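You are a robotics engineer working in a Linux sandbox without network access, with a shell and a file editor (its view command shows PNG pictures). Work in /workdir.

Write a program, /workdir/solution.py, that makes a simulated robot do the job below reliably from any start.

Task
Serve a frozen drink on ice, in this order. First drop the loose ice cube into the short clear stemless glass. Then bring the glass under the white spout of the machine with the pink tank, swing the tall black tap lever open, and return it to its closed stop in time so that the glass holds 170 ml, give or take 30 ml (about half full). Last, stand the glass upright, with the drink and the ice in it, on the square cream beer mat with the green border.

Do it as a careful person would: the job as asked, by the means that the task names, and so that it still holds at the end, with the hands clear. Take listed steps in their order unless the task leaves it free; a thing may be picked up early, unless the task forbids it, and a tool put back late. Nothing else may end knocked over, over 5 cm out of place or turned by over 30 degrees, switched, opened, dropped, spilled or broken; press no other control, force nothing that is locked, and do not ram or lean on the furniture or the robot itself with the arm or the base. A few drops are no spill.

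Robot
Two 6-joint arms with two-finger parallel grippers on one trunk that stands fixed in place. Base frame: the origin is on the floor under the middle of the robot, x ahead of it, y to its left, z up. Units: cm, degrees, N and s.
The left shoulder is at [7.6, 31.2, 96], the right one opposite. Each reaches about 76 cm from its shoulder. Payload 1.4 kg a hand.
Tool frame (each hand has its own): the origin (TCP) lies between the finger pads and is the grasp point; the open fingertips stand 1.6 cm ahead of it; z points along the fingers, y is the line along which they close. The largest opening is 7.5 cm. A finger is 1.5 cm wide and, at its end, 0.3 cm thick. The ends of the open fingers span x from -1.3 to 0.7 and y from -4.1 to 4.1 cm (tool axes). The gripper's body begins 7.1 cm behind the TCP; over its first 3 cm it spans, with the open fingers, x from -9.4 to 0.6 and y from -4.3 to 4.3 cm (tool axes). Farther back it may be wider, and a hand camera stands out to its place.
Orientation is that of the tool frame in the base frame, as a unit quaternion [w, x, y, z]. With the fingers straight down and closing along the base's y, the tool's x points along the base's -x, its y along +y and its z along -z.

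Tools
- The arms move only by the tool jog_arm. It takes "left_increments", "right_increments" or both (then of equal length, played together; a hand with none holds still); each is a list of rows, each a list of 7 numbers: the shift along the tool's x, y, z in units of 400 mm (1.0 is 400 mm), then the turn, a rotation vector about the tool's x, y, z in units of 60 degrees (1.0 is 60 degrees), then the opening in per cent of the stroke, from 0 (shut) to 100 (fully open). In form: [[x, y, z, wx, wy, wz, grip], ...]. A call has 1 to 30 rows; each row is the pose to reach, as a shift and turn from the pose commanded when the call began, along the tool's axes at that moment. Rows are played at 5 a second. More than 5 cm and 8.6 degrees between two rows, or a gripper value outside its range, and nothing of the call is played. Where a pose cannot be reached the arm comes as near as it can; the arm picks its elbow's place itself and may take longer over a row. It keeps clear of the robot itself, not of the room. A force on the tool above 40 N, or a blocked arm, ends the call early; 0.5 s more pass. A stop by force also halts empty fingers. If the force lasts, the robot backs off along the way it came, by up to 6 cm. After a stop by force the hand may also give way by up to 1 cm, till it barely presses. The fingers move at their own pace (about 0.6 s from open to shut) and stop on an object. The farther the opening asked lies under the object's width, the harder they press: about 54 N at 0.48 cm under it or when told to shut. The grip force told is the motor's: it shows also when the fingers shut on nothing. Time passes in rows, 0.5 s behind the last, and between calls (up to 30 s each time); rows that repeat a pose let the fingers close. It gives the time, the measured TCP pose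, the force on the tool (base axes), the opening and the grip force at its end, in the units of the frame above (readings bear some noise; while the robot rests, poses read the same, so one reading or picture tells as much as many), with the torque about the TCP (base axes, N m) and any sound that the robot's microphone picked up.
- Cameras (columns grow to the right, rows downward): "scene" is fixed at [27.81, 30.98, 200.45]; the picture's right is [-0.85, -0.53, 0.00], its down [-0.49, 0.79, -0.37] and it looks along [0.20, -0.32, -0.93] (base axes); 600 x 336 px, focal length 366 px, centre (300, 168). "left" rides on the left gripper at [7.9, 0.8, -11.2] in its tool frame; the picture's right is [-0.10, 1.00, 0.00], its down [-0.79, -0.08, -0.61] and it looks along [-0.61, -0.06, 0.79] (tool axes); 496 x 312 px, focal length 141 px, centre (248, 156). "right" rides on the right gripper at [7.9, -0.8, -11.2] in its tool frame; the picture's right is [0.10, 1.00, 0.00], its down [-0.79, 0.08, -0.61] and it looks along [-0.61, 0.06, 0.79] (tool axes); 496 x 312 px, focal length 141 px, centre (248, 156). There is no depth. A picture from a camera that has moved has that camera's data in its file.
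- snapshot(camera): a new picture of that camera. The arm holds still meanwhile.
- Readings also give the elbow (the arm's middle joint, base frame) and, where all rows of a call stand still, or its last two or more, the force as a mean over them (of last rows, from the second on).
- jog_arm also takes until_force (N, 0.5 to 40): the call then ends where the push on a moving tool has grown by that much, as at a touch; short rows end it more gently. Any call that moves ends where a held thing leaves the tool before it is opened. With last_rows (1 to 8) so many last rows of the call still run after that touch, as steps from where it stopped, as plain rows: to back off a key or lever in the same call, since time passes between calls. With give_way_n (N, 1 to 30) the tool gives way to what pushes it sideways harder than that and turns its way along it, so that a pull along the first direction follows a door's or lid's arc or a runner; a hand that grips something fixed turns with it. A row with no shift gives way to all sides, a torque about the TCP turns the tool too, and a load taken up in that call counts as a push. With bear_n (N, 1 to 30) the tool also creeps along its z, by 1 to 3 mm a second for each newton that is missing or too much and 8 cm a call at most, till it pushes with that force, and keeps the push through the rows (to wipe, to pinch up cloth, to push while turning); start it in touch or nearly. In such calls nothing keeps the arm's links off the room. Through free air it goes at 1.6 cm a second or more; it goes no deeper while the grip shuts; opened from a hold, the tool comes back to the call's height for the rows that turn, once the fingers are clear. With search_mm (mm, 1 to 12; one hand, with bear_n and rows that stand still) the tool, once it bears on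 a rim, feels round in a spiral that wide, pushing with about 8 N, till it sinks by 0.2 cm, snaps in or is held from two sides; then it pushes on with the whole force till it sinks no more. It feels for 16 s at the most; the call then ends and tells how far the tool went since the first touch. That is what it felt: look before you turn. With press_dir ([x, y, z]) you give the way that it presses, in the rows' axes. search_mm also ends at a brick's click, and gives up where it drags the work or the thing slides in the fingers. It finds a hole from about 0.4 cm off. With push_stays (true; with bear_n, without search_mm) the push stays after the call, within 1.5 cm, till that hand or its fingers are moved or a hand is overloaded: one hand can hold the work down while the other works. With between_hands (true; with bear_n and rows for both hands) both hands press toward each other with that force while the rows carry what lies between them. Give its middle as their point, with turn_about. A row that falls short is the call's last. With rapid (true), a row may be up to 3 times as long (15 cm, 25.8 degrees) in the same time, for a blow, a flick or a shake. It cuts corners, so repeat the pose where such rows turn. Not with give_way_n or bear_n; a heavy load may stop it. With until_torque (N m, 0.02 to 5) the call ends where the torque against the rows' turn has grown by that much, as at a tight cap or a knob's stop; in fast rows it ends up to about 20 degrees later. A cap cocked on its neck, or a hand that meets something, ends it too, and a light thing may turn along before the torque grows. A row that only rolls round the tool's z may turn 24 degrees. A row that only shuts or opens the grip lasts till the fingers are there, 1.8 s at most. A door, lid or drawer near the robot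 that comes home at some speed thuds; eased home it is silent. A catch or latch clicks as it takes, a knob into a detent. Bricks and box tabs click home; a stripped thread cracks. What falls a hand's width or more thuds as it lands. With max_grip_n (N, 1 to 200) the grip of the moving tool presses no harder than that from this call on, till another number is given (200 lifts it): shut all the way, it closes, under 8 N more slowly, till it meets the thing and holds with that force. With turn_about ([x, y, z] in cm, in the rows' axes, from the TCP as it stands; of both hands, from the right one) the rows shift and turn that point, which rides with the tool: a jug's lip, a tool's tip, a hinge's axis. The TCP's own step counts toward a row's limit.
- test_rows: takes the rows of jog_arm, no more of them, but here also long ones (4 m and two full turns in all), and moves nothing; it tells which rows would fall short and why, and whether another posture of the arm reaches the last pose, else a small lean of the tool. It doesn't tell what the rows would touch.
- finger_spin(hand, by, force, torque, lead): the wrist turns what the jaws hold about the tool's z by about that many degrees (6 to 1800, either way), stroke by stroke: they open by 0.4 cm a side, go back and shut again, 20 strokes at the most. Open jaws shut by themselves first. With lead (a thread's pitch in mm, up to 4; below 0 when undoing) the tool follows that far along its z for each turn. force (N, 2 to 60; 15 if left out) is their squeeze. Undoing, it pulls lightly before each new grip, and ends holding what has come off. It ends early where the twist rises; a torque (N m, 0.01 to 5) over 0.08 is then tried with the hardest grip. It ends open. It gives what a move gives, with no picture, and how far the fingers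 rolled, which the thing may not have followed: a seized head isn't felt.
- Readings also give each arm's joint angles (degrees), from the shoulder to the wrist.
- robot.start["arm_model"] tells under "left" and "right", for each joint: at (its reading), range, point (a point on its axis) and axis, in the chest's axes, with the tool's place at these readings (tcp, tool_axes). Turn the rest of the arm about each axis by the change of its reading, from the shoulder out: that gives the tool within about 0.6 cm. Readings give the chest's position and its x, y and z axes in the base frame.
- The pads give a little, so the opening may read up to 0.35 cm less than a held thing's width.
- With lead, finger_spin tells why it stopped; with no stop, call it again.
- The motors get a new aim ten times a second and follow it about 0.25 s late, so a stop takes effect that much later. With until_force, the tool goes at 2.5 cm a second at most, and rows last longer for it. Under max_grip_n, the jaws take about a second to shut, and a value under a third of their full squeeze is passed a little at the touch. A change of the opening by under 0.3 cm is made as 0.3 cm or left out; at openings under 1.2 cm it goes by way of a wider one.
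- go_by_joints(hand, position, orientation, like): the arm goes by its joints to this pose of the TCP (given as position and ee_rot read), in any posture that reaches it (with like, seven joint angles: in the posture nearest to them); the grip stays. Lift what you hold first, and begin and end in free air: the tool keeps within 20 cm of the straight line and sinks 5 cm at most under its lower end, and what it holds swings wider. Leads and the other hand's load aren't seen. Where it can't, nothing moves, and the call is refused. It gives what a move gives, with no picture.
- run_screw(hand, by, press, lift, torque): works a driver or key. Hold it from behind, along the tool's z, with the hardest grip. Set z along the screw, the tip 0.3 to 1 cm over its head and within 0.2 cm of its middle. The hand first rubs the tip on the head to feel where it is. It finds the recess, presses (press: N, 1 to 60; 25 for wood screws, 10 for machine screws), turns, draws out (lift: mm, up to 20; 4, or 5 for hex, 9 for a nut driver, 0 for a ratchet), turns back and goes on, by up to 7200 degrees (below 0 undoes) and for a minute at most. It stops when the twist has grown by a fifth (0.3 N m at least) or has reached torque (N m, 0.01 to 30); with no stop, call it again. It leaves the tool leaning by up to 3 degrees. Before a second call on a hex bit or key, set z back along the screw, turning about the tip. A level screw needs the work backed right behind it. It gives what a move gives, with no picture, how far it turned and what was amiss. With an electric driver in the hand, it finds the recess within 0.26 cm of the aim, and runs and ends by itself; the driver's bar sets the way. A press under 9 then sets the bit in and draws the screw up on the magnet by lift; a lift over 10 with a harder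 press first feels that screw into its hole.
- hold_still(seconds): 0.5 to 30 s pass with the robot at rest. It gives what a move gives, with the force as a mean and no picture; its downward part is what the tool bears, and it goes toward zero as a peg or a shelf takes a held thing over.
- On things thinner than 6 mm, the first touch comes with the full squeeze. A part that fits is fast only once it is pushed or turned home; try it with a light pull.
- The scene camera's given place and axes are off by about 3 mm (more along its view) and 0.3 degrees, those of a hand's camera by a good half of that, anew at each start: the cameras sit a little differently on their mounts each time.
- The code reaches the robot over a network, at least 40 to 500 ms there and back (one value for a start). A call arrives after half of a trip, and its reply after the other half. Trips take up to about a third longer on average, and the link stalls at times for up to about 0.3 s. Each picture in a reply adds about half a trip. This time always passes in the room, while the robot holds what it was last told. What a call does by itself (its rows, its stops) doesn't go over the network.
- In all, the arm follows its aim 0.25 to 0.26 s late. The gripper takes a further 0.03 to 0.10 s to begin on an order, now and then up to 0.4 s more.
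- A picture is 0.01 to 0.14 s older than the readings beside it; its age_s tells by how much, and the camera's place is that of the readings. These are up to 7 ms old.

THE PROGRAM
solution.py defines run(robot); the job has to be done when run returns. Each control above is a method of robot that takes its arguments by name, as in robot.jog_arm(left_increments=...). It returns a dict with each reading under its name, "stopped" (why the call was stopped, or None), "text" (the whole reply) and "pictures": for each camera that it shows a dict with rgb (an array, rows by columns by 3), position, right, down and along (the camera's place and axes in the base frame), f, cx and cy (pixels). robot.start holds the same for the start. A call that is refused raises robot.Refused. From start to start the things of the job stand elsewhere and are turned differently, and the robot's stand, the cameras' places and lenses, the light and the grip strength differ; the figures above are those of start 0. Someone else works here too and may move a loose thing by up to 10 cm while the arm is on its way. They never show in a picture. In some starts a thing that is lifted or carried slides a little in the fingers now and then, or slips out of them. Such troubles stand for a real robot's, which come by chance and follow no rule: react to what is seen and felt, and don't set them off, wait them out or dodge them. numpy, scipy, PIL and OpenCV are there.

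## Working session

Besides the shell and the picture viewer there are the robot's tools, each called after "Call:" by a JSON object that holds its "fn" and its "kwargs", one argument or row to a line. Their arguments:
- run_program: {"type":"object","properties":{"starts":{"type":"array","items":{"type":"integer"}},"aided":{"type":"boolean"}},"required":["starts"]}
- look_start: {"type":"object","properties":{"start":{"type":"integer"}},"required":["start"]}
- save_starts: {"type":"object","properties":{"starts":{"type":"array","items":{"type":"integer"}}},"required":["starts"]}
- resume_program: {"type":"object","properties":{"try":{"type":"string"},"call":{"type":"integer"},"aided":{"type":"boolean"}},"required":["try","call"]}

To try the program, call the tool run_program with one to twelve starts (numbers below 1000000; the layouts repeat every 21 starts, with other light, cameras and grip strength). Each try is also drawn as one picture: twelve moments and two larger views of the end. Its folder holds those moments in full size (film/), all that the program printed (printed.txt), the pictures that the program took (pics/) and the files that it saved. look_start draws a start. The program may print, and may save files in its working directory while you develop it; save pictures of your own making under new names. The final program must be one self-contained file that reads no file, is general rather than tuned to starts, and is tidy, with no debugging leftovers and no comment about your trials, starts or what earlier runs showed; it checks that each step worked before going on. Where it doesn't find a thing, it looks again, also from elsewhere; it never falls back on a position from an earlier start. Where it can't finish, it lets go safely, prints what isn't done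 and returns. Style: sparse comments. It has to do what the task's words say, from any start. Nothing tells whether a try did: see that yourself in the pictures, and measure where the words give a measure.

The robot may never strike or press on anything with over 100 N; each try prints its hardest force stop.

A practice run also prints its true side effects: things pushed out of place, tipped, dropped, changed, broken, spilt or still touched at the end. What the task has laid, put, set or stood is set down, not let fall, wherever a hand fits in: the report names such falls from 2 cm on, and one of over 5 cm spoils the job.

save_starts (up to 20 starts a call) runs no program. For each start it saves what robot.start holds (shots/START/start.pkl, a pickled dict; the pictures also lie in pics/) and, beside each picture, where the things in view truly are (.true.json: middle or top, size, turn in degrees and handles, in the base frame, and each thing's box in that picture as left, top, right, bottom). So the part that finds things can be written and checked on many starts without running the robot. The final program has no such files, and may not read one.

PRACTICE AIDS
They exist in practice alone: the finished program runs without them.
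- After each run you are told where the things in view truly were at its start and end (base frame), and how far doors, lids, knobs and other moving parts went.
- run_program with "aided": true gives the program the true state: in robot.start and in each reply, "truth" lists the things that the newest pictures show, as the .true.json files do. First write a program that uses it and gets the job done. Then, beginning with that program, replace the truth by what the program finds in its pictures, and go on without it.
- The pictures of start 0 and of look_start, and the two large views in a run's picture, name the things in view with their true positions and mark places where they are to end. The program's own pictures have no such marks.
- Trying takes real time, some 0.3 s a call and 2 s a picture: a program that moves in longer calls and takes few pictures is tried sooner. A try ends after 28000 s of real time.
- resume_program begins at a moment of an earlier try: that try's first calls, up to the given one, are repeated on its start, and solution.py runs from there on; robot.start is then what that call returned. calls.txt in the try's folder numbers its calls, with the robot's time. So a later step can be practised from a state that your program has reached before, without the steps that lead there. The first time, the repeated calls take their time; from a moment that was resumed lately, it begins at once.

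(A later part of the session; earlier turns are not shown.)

```bash
cd /workdir && ls dev runs && cat dev/mk.sh && wc -l dev/a_see.py dev/b_act.py dev/c_trace.py && cat dev/a_see.py
```

```text
dev:
__pycache__
a_see.py
b_act.py
c_trace.py
collect.py
crop.py
data.py
ev.py
fitprof.py
gl.py
lib.py
lib2.py
lib3.py
manh.py
mk.sh
pnp.py
see.py
sheet.py
t.py
t2.py
tab.py
util.py

runs:
002_start1
004_start2
005_start2
006_start2
007_start2
008_start2
009_start42
009_start43
009_start44
009_start45
009_start46
009_start47
009_start48
009_start49
009_start50
009_start51
009_start52
009_start53
010_start47
011_start47
012_start47
012_start51
013_start2
#!/bin/sh
cd /workdir/dev
if [ "$1" = final ]; then cat a_see.py b_act.py > ../solution.py; else cat a_see.py b_act.py c_trace.py > ../solution.py; fi
cd ..; python3 -c "import solution" && wc -l solution.py
  360 dev/a_see.py
  668 dev/b_act.py
   69 dev/c_trace.py
 1097 total
"""Serve a frozen drink on ice: cube into the glass, fill it at the tap, stand it on the beer mat.

Things are found by laying their outlines on the pictures. Units: cm, degrees, N, s, ml.
"""
import cv2
import numpy as np
from scipy.interpolate import PchipInterpolator
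from scipy.spatial.transform import Rotation

COUNTER = 90.0
EDGE = 46.0
TRAY = 3.0
ICE = 2.4
MAT = 9.4
GLASS_HEIGHT = 9.2
GLASS_RADIUS = PchipInterpolator([0, 0.6, 1.5, 2.5, 3.5, 5, 6.5, 8, 9.2],
                                 [2.05, 2.55, 3.17, 3.56, 3.78, 3.77, 3.54, 3.25, 3.08])
DRINK_RADIUS = PchipInterpolator([0, 0.5, 1.9, 3, 4, 5, 6, 9.2], [1.6, 2.1, 3.38, 3.7, 3.78, 3.7, 3.52, 2.95])
SERVING = 170.0
UP = np.array([0.0, 0.0, 1.0])

# The machine, from the point of the counter under its spout.
PIVOT = np.array([-2.5, 0.0, 31.0])
HANDLE = np.array([-2.8, 0.0, 39.5])
TRAY_HALF = np.array([6.0, 9.0])
MACHINE_EDGES = [  # two ends and the darker side
    *[edge for s in (-1, 1) for edge in (
        ([-3.3, 1.4 * s, 31.5], [-3.3, 1.4 * s, 41.3], [0, -s, 0]),
        ([0, 1.8 * s, 25.5], [0, 1.8 * s, 30.5], [0, s, 0]),
        ([6, 3.4 * s, 12.6], [6, 3.4 * s, 14.4], [0, -s, 0]),
        ([6, -3.1, 13.5 + 1.15 * s], [6, 3.1, 13.5 + 1.15 * s], [0, 0, -s]),
        ([6, 11.5 * s, 5], [6, 11.5 * s, 25], [0, s, 0]),
        ([6, 4 * s, 26.6], [6, 10.5 * s, 26.6], [0, 0, 1]))],
    ([-3.5, -1.1, 41.6], [-3.5, 1.1, 41.6], [0, 0, -1]),
    ([-3.5, -1.1, 31.0], [-3.5, 1.1, 31.0], [0, 0, 1])]


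# Geometry

def unit(v):
    return v / (np.linalg.norm(v, axis=-1, keepdims=True) + 1e-9)


def toward(heading):
    a = np.radians(heading)
    return np.stack([np.cos(a), np.sin(a), 0 * a], -1)


def heading_of(v):
    return np.degrees(np.arctan2(v[..., 1], v[..., 0]))


def apart(a, b):
    return np.linalg.norm(a[..., :2] - b[..., :2], axis=-1)


def span(half, step):
    n = round(half / step)
    return np.arange(-n, n + 1) * step


def grid(*axes):
    return np.stack(np.meshgrid(*axes, indexing='ij'), -1).reshape(-1, len(axes)).astype(float)


def turn(degrees):
    return Rotation.from_rotvec(degrees, degrees=True).as_matrix()


def degrees_of(matrix):
    return Rotation.from_matrix(matrix).as_rotvec(degrees=True)


def facing(heading, pitch):
    """Tool axes for fingers that point along the heading, pitched down, and close level."""
    z = toward(heading) * np.cos(np.radians(pitch)) - UP * np.sin(np.radians(pitch))
    y = toward(heading + 90.0)
    return np.stack([np.cross(y, z), y, z], 1)


def volume(level):
    """The drink in the glass when it stands this high with the cube afloat."""
    z = np.linspace(0.4, max(level, 0.4), 60)
    return max(np.mean(np.pi * (GLASS_RADIUS(z) - 0.1) ** 2) * (z[-1] - z[0]) - ICE ** 3, 0.0)


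# Pictures

class View:
    """A picture with its camera's place and axes."""

    def __init__(self, picture):
        self.rgb = picture['rgb'].astype(np.float32)
        self.eye = np.array(picture['position'], float)
        self.axes = np.array([picture['right'], picture['down'], picture['along']], float)
        self.f = picture['f']
        self.centre = np.array([picture['cx'], picture['cy']]) - 0.5

    def project(self, points):
        d = (points - self.eye) @ self.axes.T
        return self.centre + self.f * d[..., :2] / np.maximum(d[..., 2:], 0.01)

    def sample(self, image, points):
        uv = np.clip(self.project(points), -9, 9999).astype(np.float32)
        return cv2.remap(image, uv[..., 0], uv[..., 1], cv2.INTER_LINEAR)

    def around(self, image, places, radius, count=12):
        """The image on a circle about each place, square to the line of sight."""
        sight = unit(places - self.eye)[:, None]
        across = unit(np.cross(UP, sight))
        a = np.linspace(0, 2 * np.pi, count, endpoint=False)[:, None]
        return self.sample(image, places[:, None] + radius * (across * np.cos(a) + np.cross(sight, across) * np.sin(a)))

    def at_height(self, point, height):
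        return self.eye + (point - self.eye) * (height - self.eye[2]) / (point[2] - self.eye[2])

    def match(self, field, outline, poses):
        """How well the outline lies on the field's edges, for each pose."""
        image, fold = field
        scores = []
        for i in range(0, len(poses), 3000):
            points, normals, weights = outline(self.eye, poses[i:i + 3000])
            n = normals @ self.axes[0] + 1j * (normals @ self.axes[1])
            n = (n / (abs(n) + 1e-9))[..., None] ** fold
            seen = self.sample(image, points)
            weights = np.atleast_3d(weights)
            fit = (seen[..., 0::2] * n.real + seen[..., 1::2] * n.imag) * weights
            scores.append(fit.sum((1, 2)) / weights.sum((1, 2)))
        return np.concatenate(scores)

    def refine(self, field, outline, pose, stages, middle=0.0):
        """Grid searches about the pose; a stage gives (half, step) along the sight, across, up and in yaw."""
        sight = unit(pose[:3] + UP * middle - self.eye)
        across = unit(np.cross(UP, sight))
        basis = np.eye(len(pose))
        basis[:3, :3] = sight, across, np.cross(sight, across)
        for stage in stages:
            poses = pose + grid(*[span(*s) for s in stage]) @ basis
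            scores = self.match(field, outline, poses)
            pose = poses[scores.argmax()]
        return scores.max(), pose

    def line_planes(self):
        """Normals and lengths of the straight lines in a hand's picture, without the gripper's own."""
        grey = np.sqrt(self.rgb.mean(2))
        grey = np.clip(grey / np.percentile(grey, 98) * 240, 0, 255).astype(np.uint8)
        grey = cv2.resize(grey, None, fx=2, fy=2, interpolation=cv2.INTER_CUBIC)
        lines = cv2.createLineSegmentDetector(cv2.LSD_REFINE_STD, 0.6, 0.6, 1.0).detect(grey)[0]
        ends = (np.zeros((0, 2, 2)) if lines is None else lines.reshape(-1, 2, 2)) / 2 - 0.25 - self.centre
        length = np.linalg.norm(ends[:, 0] - ends[:, 1], axis=1)
        u, v = ends.mean(1).T
        keep = (length > 12) & ((abs(u) > 118) | (v < np.maximum(abs(u) - 55, 0) - 26))
        rays = ends[keep] / self.f @ self.axes[:2] + self.axes[2]
        return unit(np.cross(rays[:, 0], rays[:, 1])), length[keep]


def blur(image, sigma):
    return cv2.GaussianBlur(image, (0, 0), sigma)


def step_field(image, floor):
    """Edges, pointing to the darker side; a slope of `floor` a pixel counts half."""
    image = blur(image, 0.8)
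    slope = -np.dstack([cv2.Sobel(image, -1, 1, 0), cv2.Sobel(image, -1, 0, 1)]) / 8
    return slope / (np.linalg.norm(slope, axis=2, keepdims=True) + floor), 1


def line_field(view):
    """Faint dark lines and faint bright lines; clutter and hard edges count little."""
    grey = blur(np.sqrt(view.rgb.mean(2) + 4), 0.9)
    x, y, xx, yy, xy = (cv2.Sobel(grey, -1, *order) for order in ((1, 0), (0, 1), (2, 0), (0, 2), (1, 1)))
    size = np.hypot(xx - yy, 2 * xy)
    faint = 6 * np.percentile(size, 30) + 1e-3
    gain = 2 * faint / (faint ** 2 + 0.5 * size ** 2 + blur(size ** 2, 3) + 0.3 * (x * x + y * y))
    lines = np.dstack([(xx - yy) * gain, 2 * xy * gain])
    dark = np.clip((xx + yy) / (size + 1e-6), -1, 1)[..., None]
    return np.dstack([lines * np.maximum(dark, 0), lines * np.minimum(dark, 0)]).astype(np.float32), 2


def pinkness(view):
    r, g, _ = (view.rgb + 1).transpose(2, 0, 1)
    return r - g * np.median((r / g)[::4, ::4])


# Outlines: points, the normals that they show in the picture, and weights

def yawed(points, poses):
    c, s = np.cos(np.radians(poses[:, 3:4])), np.sin(np.radians(poses[:, 3:4]))
    x, y, z = points.T
    return np.stack([c * x - s * y, s * x + c * y, z + 0 * c], -1)


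def cube_outline(eye, poses):
    faces = [(a * np.eye(3)[i], b * np.eye(3)[i - 1]) for i in range(3) for a in (-1, 1) for b in (-1, 1)]
    a, b = np.repeat(np.array(faces), 3, 0).transpose(1, 0, 2)
    along = np.cross(a, b)
    rounded = ICE / 2 - 0.13
    points = poses[:, None, :3] + yawed((a + b) * rounded + along * np.tile([-0.7, 0, 0.7], 12)[:, None], poses)
    sight = unit(points - eye)
    a, b, along = (yawed(v, poses) for v in (a, b, along))
    normals = np.cross(sight, along)
    normals *= np.sign((normals * (a + b)).sum(-1, keepdims=True))
    outermost = (sight * a).sum(-1) * (sight * b).sum(-1) < 0
    return points, normals, outermost * np.linalg.norm(normals, axis=-1)


def mat_outline(eye, poses):
    out = np.repeat(toward(np.arange(4) * 90.0), 9, 0)
    along = np.cross(UP, out)
    glare = 0.002 * np.linalg.norm(poses[0, :3] - eye)
    points = poses[:, None, :3] + yawed(out * (MAT / 2 + glare) + along * np.tile(span(4, 1), 4)[:, None], poses)
    return points, np.cross(points - eye, yawed(along, poses)), np.ones(points.shape[:2])


def wall_outline(eye, poses, radius, z):
    r, slope = radius(z), radius(z, 1)
    d = eye - poses
    cos = (r - slope * (z - d[:, 2:])) / np.hypot(d[:, :1], d[:, 1:2])
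    sides = []
    for side in (1, -1):
        out = toward(heading_of(d)[:, None] + side * np.degrees(np.arccos(np.clip(cos, -1, 1))))
        wall = out * r[:, None] + UP * z[:, None]
        length = np.minimum(np.linalg.norm(np.gradient(wall, axis=1), axis=2), 1.5)
        sides.append((wall + poses[:, None], out - UP * slope[:, None], length * (abs(cos) < 1) + 1e-6))
    return [np.concatenate(part, 1) for part in zip(*sides)]


def glass_outline(eye, poses):
    heights = np.r_[np.linspace(0.15, 1.5, 6), np.linspace(1.9, 9.0, 20)]
    points, normals, weights = wall_outline(eye, poses, GLASS_RADIUS, heights)
    parts = [(points, normals, weights[..., None] * [1, 0])]
    out = toward(np.arange(0, 360, 10.0))
    for radius, height, weight in ((3.08, GLASS_HEIGHT - 0.05, 0.18), (2.05, 0.35, 0.05)):
        ring = poses[:, None] + out * radius + UP * height
        parts.append((ring, np.cross(ring - eye, np.cross(UP, out)), np.full((len(poses), len(out), 2), weight)))
    return [np.concatenate(part, 1) for part in zip(*parts)]


def drink_outline(level):
    heights = np.linspace(0.7, max(level - 0.2, 1.6), 18)
    return lambda eye, poses: wall_outline(eye, poses, DRINK_RADIUS, heights)


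def machine_outline(eye, poses):
    start, end, darker = (np.repeat(np.array(part, float), 8, 0) for part in zip(*MACHINE_EDGES))
    points = poses[:, None] + start + (end - start) * np.tile(np.linspace(0, 1, 8), len(MACHINE_EDGES))[:, None]
    normals = np.cross(points - eye, end - start)
    normals *= np.sign((normals * darker).sum(-1, keepdims=True))
    return points, normals, np.tile(np.linalg.norm(end - start, axis=1) ** 0.5, (len(poses), 1))


# Finders: each gives its candidates as (score, pose), the best first

def counter_grid(step, height, near, radius):
    if near is None:
        return grid(np.arange(EDGE - 1, EDGE + 32, step), np.arange(-40, 52, step), [height])
    return grid(near[0] + span(radius, step), near[1] + span(radius, step), [height])


def peaks(places, scores, count, gap):
    scores = scores.copy()
    for _ in range(count):
        best = scores.argmax()
        if np.isfinite(scores[best]):
            yield places[best]
            scores[apart(places, places[best]) < gap] = -np.inf


def ranked(found):
    return sorted(found, key=lambda candidate: -candidate[0])


def find_ice(view, near=None, radius=12.0, floor=COUNTER):
    r, g, b = np.log(view.rgb + 10).transpose(2, 0, 1)
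    icy = b + blur(b - r, 0.8)
    smooth, red, field = blur(icy, 1.0), blur(r - g, 0.8), step_field(icy, 0.02)
    places = counter_grid(0.35, floor + ICE / 2, near, radius)
    inside = np.hstack([view.around(smooth, places, 0.85, 8), view.around(smooth, places, 0.3, 4)])
    outside = view.around(smooth, places, 2.4, 16)
    contrast = np.percentile(inside, 20, 1) - np.percentile(outside, 75, 1)
    contrast[(outside == 0).sum(1) > 3] = -np.inf
    found = []
    for place in peaks(places, contrast, 6, 2.5):
        score, pose = view.refine(field, cube_outline, np.r_[place, 0], [
            [(1.5, 1.5), (0.6, 0.15), (0.6, 0.15), (45, 9)], [(1.6, 0.2), (0.1, 0.05), (0.1, 0.05), (9, 3)]])
        centre = pose[None, :3]
        spot = max(view.around(red, centre, size).max() for size in (0.2, 0.5, 0.8))
        if spot - np.median(view.around(red, centre, 2.4)) < 0.1:
            found.append((score, pose))
    return ranked(found)


def find_mat(view, near=None, radius=12.0):
    r, g, _ = view.rgb.transpose(2, 0, 1)
    places = counter_grid(0.7, COUNTER + 0.15, near, radius)
    smooth, out = blur(g, 1.0), toward(np.arange(0, 360, 22.5))
    inside = view.sample(smooth, places[:, None] + np.vstack([out * 2.8, out[::2] * 1.4]))
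    outside = view.sample(smooth, places[:, None] + out * 7.4)
    field = step_field(g, 0.045 * np.percentile(g, 99))
    found = []
    for place in peaks(places, np.mean(inside, 1) - np.percentile(outside, 60, 1), 3, 4):
        score, pose = view.refine(field, mat_outline, np.r_[place, 0], [
            [(3, 1), (1.5, 0.3), (1.2, 0.2), (45, 6)], [(1.8, 0.3), (0.3, 0.1), (0.3, 0.1), (4, 2)],
            [(0.4, 0.1), (0.08, 0.04), (0.08, 0.04), (1, 0.5)]])
        if abs(pose[2] - COUNTER) < 2.5:
            found.append((score, pose))
    return ranked(found)


def find_glass(view, near=None, radius=12.0, floor=COUNTER):
    field = line_field(view)
    places = counter_grid(0.35, floor, near, radius)

    def evidence(score, pose):
        return score * np.sqrt(view.f / np.maximum((pose + 4 * UP - view.eye) @ view.axes[2], 8))

    found = []
    for place in peaks(places, evidence(view.match(field, glass_outline, places), places), 5, 1.5):
        score, pose = view.refine(field, glass_outline, place, [
            [(1.6, 0.4), (0.45, 0.15), (0.75, 0.15)], [(0.5, 0.1), (0.12, 0.04), (0.15, 0.05)]], 4)
        found.append((evidence(score, pose), pose))
    return ranked(found)


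def drink_level(view, pink, base):
    z = np.arange(0.6, GLASS_HEIGHT, 0.04)
    front = heading_of(view.eye - base) + np.array([-60, -50, -40, -30, 30, 40, 50, 60.0])
    walls = [view.sample(pink, base + toward(side)[:, None] * DRINK_RADIUS(z)[:, None] * 0.95 + UP * z[:, None])
             for side in (front, 2 * front.mean() + 180 - front)]
    wet = np.median(np.minimum(*walls), 0)
    body = np.percentile(wet, 90)
    return z[wet > 0.5 * body].max() if body > 15 else 0.0


def fit_drink(view, base, level, reach):
    """The filled glass near a given place: score, place and level."""
    pink = pinkness(view)
    field = step_field(pink, 4.0)
    for stage in ([(3 * reach, reach / 2), (reach, reach / 6), (reach, reach / 6)], [(0.6, 0.1), (0.15, 0.05), (0.2, 0.05)]):
        score, base = view.refine(field, drink_outline(level), base, [stage], 3)
        level = drink_level(view, pink, base)
    return score, base, level


def find_drink(view, near=None, radius=12.0, floor=COUNTER):
    pink = blur(pinkness(view), 1.0)
    places = counter_grid(0.5, floor, near, radius)
    inside = np.percentile(view.around(pink, places + 3 * UP, 2.0), 25, 1)
    outside = np.percentile(view.around(pink, places + 3 * UP, 5.0), 60, 1)
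    return ranked(fit_drink(view, place, 5.0, 0.9)[:2] for place in peaks(places, inside - outside, 3, 3))


def find_machine(view, near=None, radius=1.0):
    field = step_field(np.log(view.rgb[..., 1] + 20), 0.04)
    if near is None:
        places = grid(EDGE + 16 + span(3, 1), np.arange(-50, 0, 0.25), COUNTER + span(1.2, 0.3))
    else:
        places = near + grid(span(radius, 0.5), span(radius, 0.2), span(radius, 0.2))
    place = places[view.match(field, machine_outline, places).argmax()]
    return [view.refine(field, machine_outline, place, [[(0.8, 0.1), (0.25, 0.05), (0.25, 0.05)]], 25)]
```

```bash
cd /workdir && sed -n 1,420p dev/b_act.py
```

```text
# The arms

OPEN = 7.5
HAND = np.array([  # balls about the fingers, the body and the camera: tool x, y, z and radius
    *[[x, side * y, z, r] for side in (-1, 1) for x, y, z, r in ((-0.3, 2.4, 0.6, 1.0), (-1.2, 2.3, -2.5, 1.7),
                                                                (-2.0, 2.4, -6.0, 2.6))],
    [-4.4, 0, -10, 6.0], [7.9, 0.8, -11.2, 3.0], [3, 0, -13, 3.0]])
TWISTS = grid(*[span(8, 1)] * 3)


class Setback(Exception):
    """A step went wrong, and may be tried again."""


class Arm:
    """Takes and gives true poses: the motors' readings are set right by what the hand's camera sees."""

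    def __init__(self, robot, side):
        self.robot, self.side = robot, side
        self.inward = -1 if side == 'left' else 1
        self.foot = np.array([6.0, -30.0 * self.inward, 0.0])
        self.reading = robot.start
        self.sent = self.read()
        self.twist = np.eye(3)
        self.votes = np.zeros(len(TWISTS))
        self.rise, self.rise_weight = 0.0, 0.0
        self.trim = np.zeros(6)
        self.opening = OPEN
        self.holding = None
        self.parked = False

    def read(self):
        w, *xyz = self.reading[self.side + '_ee_rot']
        return np.array(self.reading[self.side + '_position'], float), Rotation.from_quat([*xyz, w]).as_matrix()

    def pose(self):
        position, axes = self.read()
        return position + UP * self.rise, axes @ self.twist

    def for_motors(self, position, axes):
        return position + self.trim[:3] - UP * self.rise, turn(self.trim[3:]) @ axes @ self.twist.T

    def width(self):
        return self.reading[self.side + '_grip_width']

    def bearing(self, place):
        return heading_of(place[:3] - self.foot)

    def reaches(self, position, axes, stretch=50.4):
        """Whether the pose leaves the elbow bent, for a straight arm shakes, and the wrist within its range."""
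        axes = axes @ self.twist.T
        wrist = position - UP * (96 + self.rise) - self.foot - 16.65 * axes[:, 2] - 4.4 * axes[:, 0]
        out = toward(heading_of(wrist))
        pointing = unit(np.array([axes[:, 2] @ out, axes[2, 2]]))
        r, z = np.array([wrist @ out - 2, wrist[2]]) - 7.4 * pointing
        if not 13 < np.hypot(r, z) < stretch:
            return False
        bend = np.arccos((r * r + z * z - 26.4 ** 2 - 25.22 ** 2) / (2 * 26.4 * 25.22))
        forearm = np.arctan2(r, z) - np.arctan2(25.22 * np.sin(bend), 26.4 + 25.22 * np.cos(bend)) + bend
        return abs(np.degrees(np.arctan2(*pointing) - forearm) - 13.76) < 84

    def pointing_at(self, place, back, up, steepest, flattest=None):
        """A pose short of the place and over it, as steep as the arm can; None if it can't."""
        heading = self.bearing(place)
        position = place[:3] - back * toward(heading) + UP * up
        for pitch in range(steepest, (flattest or steepest) - 1, -1):
            if self.reaches(position, facing(heading, pitch)):
                return position, facing(heading, pitch)
        return None

    def post(self, inward, distance, height, pitch):
        heading = self.inward * inward
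        return self.foot + toward(heading) * distance + UP * height, facing(heading, pitch)

    def play(self, poses, **options):
        origin, axes = self.sent
        rows = [[*(p - origin) @ axes / 40, *degrees_of(axes.T @ r) / 60, self.opening / OPEN * 100] for p, r in poses]
        self.reading = self.robot.jog_arm(**{self.side + '_increments': np.array(rows).tolist()}, **options)
        self.sent, self.parked = poses[-1], False
        if self.reading['stopped'] or 'out of reach' in self.reading['text']:
            self.sent, self.trim = self.read(), np.zeros(6)
            raise Setback(f"the {self.side} arm stopped: {self.reading['stopped'] or 'out of reach'}")

    def glide(self, pose, pace=3.0):
        if pose is None:
            raise Setback(f'the {self.side} arm cannot reach')
        (start, axes), (end, end_axes) = self.sent, self.for_motors(*pose)
        swing = degrees_of(axes.T @ end_axes)
        count = min(int(1.5 * max(np.linalg.norm(end - start), np.linalg.norm(swing) / 2) / pace) + 2, 30)
        t = np.arange(1, count + 1) / count
        self.play([(start + (end - start) * u, axes @ turn(swing * u)) for u in t * t * (3 - 2 * t)])

    def travel(self, pose):
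        self.trim = np.zeros(6)
        self.glide(pose)

    def reach(self, pose, tolerance=0.25, pace=2.0):
        """Goes there, and makes up for sag and friction."""
        self.glide(pose, pace)
        limit = np.repeat([5.0, 9.0] if self.holding == 'glass' else [1.6, 3.0], 3)
        for _ in range(4):
            position, axes = self.pose()
            miss = np.r_[pose[0] - position, degrees_of(pose[1] @ axes.T)]
            if np.linalg.norm(miss[:3]) < tolerance and np.linalg.norm(miss[3:]) < 2:
                break
            self.trim = np.clip(self.trim + 0.9 * miss, -limit, limit)
            self.glide(pose, 1.0)

    def grip(self, opening, force=40):
        self.opening = opening
        self.play([self.sent] * 4, max_grip_n=force)
        return self.width()

    def rest(self):
        for _ in range(5):
            before = self.read()[0]
            self.reading = self.robot.hold_still(seconds=0.5)
            if np.linalg.norm(self.read()[0] - before) < 0.12:
                break

    def unfold(self):
        inward = self.inward * self.bearing(self.read()[0])
        self.travel(self.post(inward, 27, 104, 72))
        self.travel(self.post(inward / 2, 28, 107, 66))
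        self.park()

    def park(self):
        if self.parked:
            return
        position, axes = self.pose()
        heading = self.bearing(position)
        if apart(position, self.foot) > 42:
            if position[2] < COUNTER + 13:
                position[2] = COUNTER + 13
                self.travel((position - toward(heading) * (not self.reaches(position, axes)) * 4, axes))
            self.travel(self.post(self.inward * heading, 38, max(position[2], 107), 35))
        self.travel(self.post(-6, 31, 111, 50))
        self.parked = True

    def snap(self):
        view = View(self.robot.snapshot(camera=self.side)['pictures'][self.side])
        return view, *self.read()

    def look(self, calibrate=True):
        if calibrate:
            self.rest()
        view = View(self.robot.snapshot(camera=self.side)['pictures'][self.side])
        position, axes = self.read()
        if calibrate:
            normals, lengths = view.line_planes()
            self.square_up(normals @ axes, lengths, axes)
        error = axes @ self.twist @ axes.T
        view.eye = position + error @ (view.eye - position) + UP * self.rise
        view.axes = view.axes @ error.T
        return view

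    def square_up(self, normals, lengths, axes):
        """Finds the hand's true tilt: most lines in the room run along the base's axes."""
        first = not self.votes.any()
        off = np.abs(np.einsum('qij,nj->qni', axes @ turn(TWISTS), normals)).min(2)
        self.votes += np.exp(-0.5 * (off / 0.014) ** 2) @ lengths
        best = TWISTS[self.votes.argmax()]
        known = not first and np.linalg.norm(best - degrees_of(self.twist)) < 2.5
        prior = self.twist if known else turn(best)
        twist, firmness = prior, 2000 if known else 50
        for blurry in (0.02, 0.015, 0.01, 0.01, 0.007, 0.007, 0.007):
            seen = normals @ twist.T
            along = axes[np.abs(seen @ axes.T).argmin(1)]
            miss, slope = (seen * along).sum(1), np.cross(seen, along)
            weight = lengths * np.minimum(lengths, 60) / (1 + (miss / blurry) ** 2) ** 2
            pull = slope.T @ (weight * miss) + firmness * np.radians(degrees_of(twist @ prior.T))
            step = np.linalg.solve(slope.T @ (slope * weight[:, None]) + firmness * np.eye(3), pull)
            twist = turn(-np.degrees(step)) @ twist
        self.twist = twist

    def level_by(self, view, seen, height, weight):
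        """Sets the arm's height right by a thing whose height is known, and gives the thing's place after that."""
        self.rise_weight = min(self.rise_weight, 2.0) + weight
        shift = (height - seen[2]) * weight / self.rise_weight
        self.rise += shift
        view.eye = view.eye + UP * shift
        return np.r_[seen[:2], seen[2] + shift, seen[3:]]


# The job

GRIP_HEIGHT = 7.6
CARRY_GAP = 1.7
CARRY_PITCH = {'left': 25, 'right': 21}
POSTS = [(20, 39, 115, 45), None, (32, 44, 113, 42), (6, 42, 115, 45)]


def surest(found, least, lead=1.0):
    """The best candidate's pose, if it is good enough and well ahead of those elsewhere."""
    if not found or found[0][0] < least:
        return None
    score, pose = found[0]
    return None if any(apart(p, pose) > 3 and s * lead > score for s, p in found[1:]) else pose


class Job:
    def __init__(self, robot):
        self.robot = robot
        self.left, self.right = Arm(robot, 'left'), Arm(robot, 'right')
        self.machine = self.glass = self.mat = None
        self.level = 0.0
        self.hang = self.first_width = self.lever = None
        self.setbacks = 0

    def other(self, arm):
        return self.right if arm is self.left else self.left

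    def use(self, arm):
        self.other(arm).park()
        return arm

    def tray_gap(self, place):
        return np.linalg.norm(np.maximum(abs(place[..., :2] - self.machine[:2]) - TRAY_HALF, 0), axis=-1)

    def floor(self, place):
        return COUNTER + TRAY * (self.tray_gap(place) == 0)

    def standing(self, place):
        return np.r_[place[:2], self.floor(place)]

    def scene(self):
        return View(self.robot.snapshot(camera='scene')['pictures']['scene'])

    def locate(self, name, find, first):
        """Looks over the counter from one place after another till the thing shows."""
        stands = [(arm, post) for post in POSTS for arm in ((first, self.other(first)) if post else (None,))]
        skip = self.setbacks // 2 % 3
        for arm, post in stands[skip:] + stands[:skip]:
            if arm:
                self.use(arm).park() if apart(arm.pose()[0], arm.foot) > 46 else None
                arm.travel(arm.post(*post))
            place = find(arm.look() if arm else self.scene())
            if place is not None:
                return place
        raise Setback(f'the {name} is not to be seen')

    def see_glass(self, view, near=None, radius=12.0):
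        floor = COUNTER if near is None else self.floor(near)
        if self.level > 2:
            return surest(find_drink(view, near, radius, floor), 0.55)
        return surest(find_glass(view, near, radius, floor), 0.33, 1.2)

    def locate_glass(self):
        def find(view):
            place = None if self.glass is None else self.see_glass(view, self.glass, 4)
            place = self.see_glass(view) if place is None else place
            return None if place is None else view.at_height(place + 4 * UP, self.floor(place) + 4) - 4 * UP
        self.glass = self.locate('glass', find, self.right)

    def locate_mat(self):
        self.mat = self.locate('mat', lambda view: surest(find_mat(view), 0.68), self.left)

    def survey(self):
        for arm in (self.left, self.right):
            if not arm.votes.any():
                arm.unfold()
                arm.look()
        for post in ((5, 34, 118, 20), (15, 30, 118, 24), (-8, 32, 118, 24)):
            self.use(self.right).travel(self.right.post(*post))
            if self.sight_machine(None):
                break
        else:
            raise Setback('the machine is not to be seen')
        arm = self.use(self.left)
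        arm.travel(arm.post(*POSTS[0]))
        view = arm.look()
        mat = surest(find_mat(view), 0.68)
        if mat is not None:
            self.mat = arm.level_by(view, mat, COUNTER + 0.15, 1.0)

    def sight_machine(self, near):
        view = self.right.look()
        machine = surest(find_machine(view, near), 0.5)
        if machine is not None:
            self.machine = self.right.level_by(view, machine, COUNTER, 3.0)
        return machine is not None

    # The glass

    def sight_glass(self, arm):
        """Looks at the glass from a little way off."""
        for _ in range(3):
            expected = self.standing(self.glass)
            on_tray = self.tray_gap(expected) < 3
            arm.travel(arm.pointing_at(expected, 12, 16, 28) if on_tray else arm.pointing_at(expected, 10, 18, 40, 22))
            view = arm.look()
            seen = self.see_glass(view, expected)
            if seen is None:
                self.glass = None
                raise Setback('the glass is not where it was')
            self.glass = seen
            if apart(seen, expected) < 3:
                self.glass = arm.level_by(view, seen, self.floor(seen), 1.0)
                return view
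        raise Setback('the glass keeps moving')

    def hover_pose(self, arm, glass):
        if self.tray_gap(glass) < 3:
            return arm.pointing_at(glass, 4, 10.8, 22)
        return arm.pointing_at(glass, 1.5, 12.3, 37, 26)

    def hover(self, arm):
        """Comes over the glass, and makes sure that it is still there."""
        for _ in range(4):
            pose = self.hover_pose(arm, self.glass)
            arm.travel(pose)
            view = arm.look()
            if self.level > 2:
                score, seen, _ = fit_drink(view, self.glass, self.level, 0.45)
                there = score > 0.55
            else:
                score, seen = view.refine(line_field(view), glass_outline, self.glass,
                                          [[(0.8, 0.1), (0.5, 0.05), (0.5, 0.05)]], 4)
                there = score > 0.1
            if there and apart(seen, self.glass) < 0.9:
                self.glass = 0.3 * self.glass + 0.7 * seen
                return
            arm.travel((pose[0] + 3 * UP - 5 * toward(arm.bearing(self.glass)), pose[1]))
            self.sight_glass(arm)
        raise Setback('the glass keeps moving')

    def can_carry(self, arm, place):
        heading = arm.bearing(place)
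        return arm.reaches(self.standing(place) + UP * (GRIP_HEIGHT + 1), facing(heading, CARRY_PITCH[arm.side]), 49.3)

    def take_glass(self, arm):
        self.use(arm)
        self.sight_glass(arm)
        self.hover(arm)
        for up in (10.2, GRIP_HEIGHT):
            arm.reach(arm.pointing_at(self.glass, 0, up, CARRY_PITCH[arm.side]), 0.2, 1.5)
        self.first_width = arm.grip(0, 38)
        if not 6.5 < self.first_width < 7.4:
            raise Setback('the fingers missed the glass')
        arm.holding = 'glass'
        self.hang = arm.pose()[0][2] - self.floor(self.glass)
        self.glass = self.standing(self.glass)

    def hold_glass(self, arm, place, height, tolerance=0.5):
        """Brings the foot of the glass to this height. The glass tapers, so a slide shows in the opening."""
        slide = max(self.first_width - arm.width() - 0.04, 0) / 0.38
        pose = np.r_[place[:2], height + self.hang + slide], facing(arm.bearing(place), CARRY_PITCH[arm.side])
        if tolerance:
            arm.reach(pose, tolerance, 1.6)
        else:
            arm.glide(pose, 0.6)
        self.glass = self.standing(place)
        if arm.width() < 5.5:
            raise Setback('the glass slipped out')

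    def carry(self, arm, place):
        """Keeps the glass low all the way, and gets on and off the tray at its side."""
        legs = [place]
        if (self.tray_gap(place) == 0) != (self.tray_gap(self.glass) == 0):
            legs.insert(0, self.machine + [-1.5, TRAY_HALF[1] + 7, 0])
        for end in legs:
            way = np.linspace(self.glass[:2], end[:2], 20)
            height = COUNTER + CARRY_GAP + TRAY * (self.tray_gap(way).min() < 5.5)
            self.hold_glass(arm, self.glass, height)
            self.hold_glass(arm, end, height)

    def set_down(self, arm):
        floor = self.floor(self.glass)
        self.hold_glass(arm, self.glass, floor + 0.6, 0.35)
        arm.trim[2:] = 0
        self.hold_glass(arm, self.glass, floor - 0.8, None)
        position, axes = arm.pose()
        arm.trim = np.zeros(6)
        arm.glide((position, axes))
        arm.holding = None
        arm.grip(OPEN)
        arm.glide((position + 3.2 * UP, axes), 1.5)
        arm.glide((position + 4 * UP - 6 * toward(arm.bearing(position)), axes))

    def free_spot(self, avoid):
        """A bare place that both arms reach."""
        arm = self.use(self.left)
        arm.travel(arm.post(*POSTS[0]))
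        view = arm.look()
        edges = np.linalg.norm(step_field(np.log(view.rgb[..., 1] + 20), 0.1)[0], axis=2)
        places = grid(np.arange(EDGE + 6.5, EDGE + 16), np.arange(-12, 14), [COUNTER])
        clutter = view.sample(edges, places[:, None] + grid(span(4, 0.5), span(4, 0.5), [0])).max(1)
        cost = np.maximum(apart(places, self.left.foot), apart(places, self.right.foot)) + 15 * clutter
        cost += 5 * np.maximum(7 - self.tray_gap(places), 0) + 3 * np.maximum(13 - apart(places, avoid), 0)
        return places[cost.argmin()]

    def move_aside(self, arm, avoid):
        spot = self.free_spot(avoid)
        self.take_glass(arm)
        self.carry(arm, spot)
        self.set_down(arm)

    # The ice

    def ice_poses(self, ice):
        """The poses to look, to aim and to grip: square to the cube and clear of the glass, as far as may be."""
        arm, best = self.left, (-np.inf, None)
        for swerve, pitch in grid(span(50, 5), np.arange(34, 61, 2)):
            heading = arm.bearing(ice) + swerve
            axes = facing(heading, pitch)
            grip = ice[:3] + 0.9 * UP - toward(heading) * (0.55 if pitch > 38 else 1.1)
            places = grip + 11 * UP - 9 * toward(heading), grip - 4 * axes[:, 2] + UP, grip
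            if not all(arm.reaches(place, axes, 50.7) for place in places):
                continue
            balls = np.array([*places, (places[0] + places[1]) / 2])[:, None] + HAND[:, :3] @ axes.T
            gap = np.hypot(np.maximum(apart(balls, self.glass) - 3.8, 0),
                           np.maximum(balls[..., 2] - COUNTER - GLASS_HEIGHT, 0)) - HAND[:, 3]
            askew = abs((heading - ice[3] + 45) % 90 - 45)
            merit = 25 * min(gap.min(), 2) - max(askew - 8, 0) - 0.4 * abs(swerve) - 0.7 * abs(pitch - 54)
            if merit > best[0]:
                best = merit, [(place, axes) for place in places]
        if best[1] is None:
            raise Setback('the ice cube is out of reach')
```

```bash
cd /workdir && sed -n '421,$p' dev/b_act.py; cat dev/c_trace.py
```

```text
        return best[1]

    def sight_ice(self, near, weight):
        view = self.left.look()
        ice = surest(find_ice(view, near), 0.78)
        if ice is None:
            raise Setback('the ice cube is not where it was')
        if apart(ice, near) < 3:
            ice = self.left.level_by(view, ice, COUNTER + ICE / 2, weight)
        return np.r_[view.at_height(ice[:3], COUNTER + ICE / 2), ice[3]]

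    def locate_ice(self):
        def find(view):
            ice = surest(find_ice(view), 0.8)
            return None if ice is None else np.r_[view.at_height(ice[:3], COUNTER + ICE / 2), ice[3]]
        return self.locate('ice cube', find, self.left)

    def take_ice(self, ice):
        """Gives the cube's place in the tool's axes."""
        arm = self.use(self.left)
        arm.opening = 5.0
        for _ in range(5):
            planned, (far, near, grip) = ice, self.ice_poses(ice)
            arm.travel(far)
            ice = self.sight_ice(ice, 0.7)
            if apart(ice, planned) > 2:
                continue
            before = ice
            arm.reach((near[0] + ice[:3] - planned[:3], near[1]), 0.4)
            ice = self.sight_ice(ice, 1.5)
            if apart(ice, before) < 1:
                break
            arm.travel(far)
        else:
            raise Setback('the ice cube keeps moving')
        arm.reach((grip[0] + ice[:3] - planned[:3], grip[1]), 0.3, 1.2)
        position, axes = arm.pose()
        if not 1.9 < arm.grip(0, 20) < 3.6:
            raise Setback('the fingers missed the ice cube')
        arm.holding = 'ice'
        self.cube = (ice[:3] - position) @ axes * [1, 0, 1]
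        arm.glide((position - 2 * axes[:, 2] + 2 * UP, axes), 1.5)
        lifted = np.r_[max(ice[0] - 4, EDGE + 3), ice[1], COUNTER]
        arm.travel(arm.pointing_at(lifted, 0, 13, 45, 25))
        if arm.width() < 1.9:
            raise Setback('the ice cube slipped out')

    def ice_in_glass(self, view):
        ice = surest(find_ice(view, self.glass, 1.5, self.glass[2] + 0.5), 0.6)
        return ice is not None and apart(view.at_height(ice[:3], self.glass[2] + 1.7), self.glass) < 1.8

    def add_ice(self):
        arm = self.left
        if self.glass is None:
            self.locate_glass()
        ice = None if arm.holding or self.setbacks else self.locate_ice()
        if self.hover_pose(arm, self.glass + toward(arm.bearing(self.glass))) is None:
            self.move_aside(self.right, self.machine if ice is None else ice)
        view = self.sight_glass(self.use(arm))
        if not arm.holding:
            if self.setbacks and self.ice_in_glass(view):
                return
            self.take_ice(self.locate_ice() if ice is None else ice)
        self.hover(arm)
        axes = arm.pointing_at(self.glass, 1, GLASS_HEIGHT + 2.3, 45, 24)
        if axes is None:
            raise Setback('the glass is out of reach')
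        arm.reach((self.glass + UP * (GLASS_HEIGHT + 1.4) - axes[1] @ self.cube, axes[1]), 0.3, 1.2)
        arm.holding = None
        arm.grip(4.2)
        arm.glide((arm.pose()[0] + 2 * UP - toward(arm.bearing(self.glass)), axes[1]))
        arm.opening = OPEN
        if not self.ice_in_glass(self.sight_glass(arm)):
            raise Setback('the ice cube is not in the glass')

    # The tap

    def bring_to_spout(self):
        arm, under = self.right, self.machine - [0.3, 0, 0]
        if self.glass is None:
            self.locate_glass()
        self.take_glass(arm)
        self.carry(arm, under)
        self.set_down(arm)
        self.sight_glass(arm)
        if apart(self.glass, self.machine) > 1.5:
            raise Setback('the glass is not under the spout')

    def swing(self, *angles):
        """Turns the held lever through these angles, one a row."""
        pivot, (position, axes) = self.lever
        self.right.play([(pivot + turn([0, -a, 0]) @ (position - pivot), turn([0, -a, 0]) @ axes) for a in angles])

    def take_lever(self):
        arm = self.use(self.right)
        arm.travel((self.machine + [-18, 0, 24], facing(0, 24)))
        arm.travel((self.machine + [-17, 0, 30], facing(0, 20)))
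        if not self.sight_machine(self.machine):
            raise Setback('the lever is not to be seen')
        arm.travel((self.machine + HANDLE - [6, 0, 0], facing(0, 0)))
        arm.reach((self.machine + HANDLE, facing(0, 0)), 0.3, 1.5)
        if not 2.5 < arm.grip(0, 20) < 3.5:
            raise Setback('the fingers missed the lever')
        arm.holding = 'lever'
        self.lever = arm.sent[0] + PIVOT - HANDLE, arm.sent

    def shut_lever(self, angle, wait=0):
        self.swing(*[angle] * wait, *np.arange(angle - 6, -6, -6), -6, -6, -6, -2)

    def leave_lever(self):
        arm = self.right
        arm.holding = None
        arm.grip(OPEN)
        arm.glide((self.machine + HANDLE - [11, 0, 2], facing(0, 3)))

    def gauge(self, base):
        """The glass's place and the amount in it, as the left hand sees them."""
        score, seen, level = fit_drink(self.left.look(calibrate=False), base, max(self.level, 3), 0.6)
        if score < 0.45:
            return base, 0.0
        self.level = level
        return seen, volume(level)

    def pour(self, base, amount):
        """Opens wide, throttles, watches the level, and shuts when its rise says that it is time."""
        angle, wait = 5 if amount < 40 else 11, 0
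        times, amounts = [], []
        try:
            self.swing(*([6, 13, 20, 27, *[33] * 8, 26, 19, 12, 5] if amount < 40 else [5, 11]))
            begun = self.right.reading['clock']
            while True:
                now = self.robot.hold_still(seconds=0.5)['clock']
                base, amount = self.gauge(base)
                if amount < 15 or now > begun + 60:
                    raise Setback('no drink shows in the glass')
                times, amounts = [*times[-5:], now], [*amounts[-5:], amount]
                if len(times) < 2:
                    if amount > SERVING - 20:
                        break
                    continue
                rate, period = np.polyfit(times, amounts, 1)[0], times[-1] - times[-2]
                remains = (SERVING - amount) / max(rate, 1) - 0.6 * period - 0.25
                if remains < 1.3 * period:
                    wait = int(max(remains, 0) * 5)
                    break
                if rate < 2.5 and times[-1] - times[0] > 2.5 and angle < 20:
                    angle, times, amounts = angle + 3, [], []
                    self.swing(angle)
        finally:
            self.shut_lever(angle, wait)
        return base

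    def fill(self):
        self.take_lever()
        watcher, base = self.left, self.standing(self.machine)
        back = max(17, apart(base, watcher.foot) - 65)
        watcher.travel(watcher.pointing_at(base, back + 14, 14, 35))
        watcher.travel(watcher.pointing_at(base, back, 10, 28, 22))
        watcher.look()
        base, amount = self.gauge(base)
        for _ in range(3):
            if amount > SERVING - 14:
                break
            base = self.pour(base, amount)
            watcher.rest()
            base, amount = self.gauge(base)
        self.leave_lever()
        self.robot.hold_still(seconds=3)
        base, later = self.gauge(base)
        if later > amount + 4:
            raise Setback('the tap still runs')
        if later < SERVING - 25:
            raise Setback('the glass is not full enough')
        self.amount = later

    # The mat

    def sight_mat(self, arm):
        for look in (arm.look, self.other(arm).look, self.scene):
            mat = surest(find_mat(look(), self.mat), 0.55)
            if mat is not None:
                return mat
        raise Setback('the mat is not where it was')

    def serve(self):
        if self.glass is None:
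            self.locate_glass()
        self.locate_mat()
        able = [arm for arm in (self.right, self.left) if self.can_carry(arm, self.glass)]
        if not able:
            raise Setback('the glass is out of reach')
        if not any(self.can_carry(arm, self.mat) for arm in able):
            self.move_aside(able[0], self.mat)
            able = [self.other(able[0])]
        arm = min(able, key=lambda arm: apart(self.mat, arm.foot))
        self.take_glass(arm)
        for _ in range(3):
            aim = self.mat
            self.carry(arm, aim[:3] - 3.5 * toward(arm.bearing(aim)))
            self.mat = self.sight_mat(arm)
            if not self.can_carry(arm, self.mat):
                raise Setback('the mat is out of reach')
            if apart(self.mat, aim) < 2.5:
                break
        self.carry(arm, self.mat[:3])
        self.set_down(arm)
        mat = surest(find_mat(self.sight_glass(arm), self.mat), 0.5)
        if mat is None or apart(mat, self.glass) > 2.2:
            raise Setback('the glass is not on the mat')

    def make_safe(self):
        """Shuts the tap, stands the glass down and draws the hands back."""
        for arm in (self.right, self.left):
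            if arm.holding == 'lever':
                arm.reach((self.machine + HANDLE + [0.8, 0, 0], facing(0, 4)))
                self.leave_lever()
            elif arm.holding == 'glass' and arm.width() > 5.5:
                self.glass = self.standing(arm.pose()[0])
                self.set_down(arm)
            elif not (arm.holding == 'ice' and arm.width() > 1.9) and arm.opening < OPEN:
                arm.holding = None
                arm.grip(OPEN)
        for arm in sorted((self.left, self.right), key=lambda arm: arm.pose()[0][2]):
            arm.park()

    def attempt(self, step):
        self.setbacks = 0
        while self.setbacks < 5:
            try:
                if self.setbacks:
                    self.make_safe()
                step()
                return True
            except (Setback, self.robot.Refused) as trouble:
                print(f'Setback: {trouble}')
                self.setbacks += 1
        return False


def run(robot):
    job = Job(robot)
    steps = [('find the machine', job.survey), ('drop the ice cube into the glass', job.add_ice),
             ('bring the glass under the spout', job.bring_to_spout), ('fill the glass', job.fill),
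             ('stand the glass on the mat', job.serve)]
    while steps and job.attempt(steps[0][1]):
        steps.pop(0)
    job.attempt(job.make_safe)
    print('Not done: ' + ', '.join(name for name, _ in steps) if steps else f'Served about {job.amount:.0f} ml on ice.')


# ---- development trace ----
import pickle as _pk, inspect as _in, time as _tm, traceback as _tb
np.set_printoptions(precision=2, suppress=True, linewidth=200)
_T = {}; _V = []; _out = []
def _log(*a): _out.append(' '.join(str(x) for x in a))
def _who():
    return '<'.join(f.function for f in _in.stack(0)[2:] if f.function not in ('w', 'run', 'attempt', '_run0', '<lambda>', 'glide', '<module>', '<genexpr>'))[:60]
def _hpr(R):
    z = R[:, 2]; y = R[:, 1]; h = np.degrees(np.arctan2(-y[0], y[1]))
    return np.array([h, np.degrees(np.arctan2(-z[2], z @ toward(h))), np.degrees(np.arcsin(y[2]))]).round(1)
class _Robot:
    def __init__(s, r): s.r = r; s.start = r.start; s.Refused = r.Refused; s.n = 0; s.note(r.start)
    def note(s, rep):
        t = rep.get('truth')
        if t:
            for x in (t['things'] if isinstance(t, dict) else t):
                if x['name'] in ('ice cube', 'juice glass', 'beer mat', 'frozen drink tap'):
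                    k = x['name'].split()[-1]; v = (x['centre'], x.get('tilt'), x.get('now'))
                    if _T.get(k) != v: _T[k] = v; _log('      TRUE', k, *v)
    def __getattr__(s, name):
        def w(**kw):
            s.n += 1; rep = getattr(s.r, name)(**kw); s.note(rep)
            if rep.get('stopped'): _log('      STOPPED', rep['text'][:400])
            if name == 'snapshot': _log('   #%d snap' % s.n, kw['camera'])
            snd = [l for l in rep.get('text', '').split('\n') if 'sound' in l.lower() or 'heard' in l.lower()]
            if snd: _log('      SOUND', snd)
            return rep
        return w
def _wrap_arm():
    play, look, reach = Arm.play, Arm.look, Arm.reach
    def w(s, poses, **k):
        try: return play(s, poses, **k)
        finally:
            p, R = s.pose(); r = s.reading
            _log('#%d t%.0f' % (s.robot.n, r['clock']), s.side[0], p.round(1), _hpr(R), 'trim', s.trim[:3].round(1), 'w', s.width(), 'F', r[s.side + '_contact_force'], _who())
    Arm.play = w
    def w(s, *a, **k):
        v = look(s, *a, **k); _log('      look', s.side[0], 'twist', degrees_of(s.twist).round(1), 'rise %.2f' % s.rise, _who())
        _V.append(dict(n=s.robot.n, side=s.side, who=_who(), T=dict(_T), pose=s.pose(), width=s.width(), pic=dict(rgb=v.rgb.astype(np.uint8), position=v.eye.copy(), right=v.axes[0], down=v.axes[1], along=v.axes[2], f=v.f, cx=v.centre[0] + .5, cy=v.centre[1] + .5)))
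        return v
    Arm.look = w
_wrap_arm()
def _wrap(name):
    f = globals()[name]
    def w(*a, **k):
        t = _tm.process_time(); r = f(*a, **k)
        _log('     ', name, ' | '.join('%.2f %s' % (s, p) for s, p in r[:2]), '(%.1fs)' % (_tm.process_time() - t)); return r
    globals()[name] = w
for _n in ('find_ice', 'find_mat', 'find_glass', 'find_drink', 'find_machine'): _wrap(_n)
def _wrap2():
    g, rf = Job.gauge, View.refine
    def w(s, base):
        r = g(s, base); _log('      gauge', r[0], '%.0f ml' % r[1], 'level %.2f' % s.level); return r
    Job.gauge = w
    def w(s, *a, **k):
        r = rf(s, *a, **k); c = [f.function for f in _in.stack(0)[1:3]]
        if c[0] == 'hover' or c[1] == 'hover': _log('      refine %.2f' % r[0], r[1])
        return r
    View.refine = w
_wrap2()
_run0 = run
_print0 = print
def print(*a): _log('PRINT', *a); _print0(*a)
def run(robot):
    try: _run0(_Robot(robot))
    finally:
        open('trace.txt', 'w').write('\n'.join(_out) + '\n'); _pk.dump(_V, open('views.pkl', 'wb'))
```

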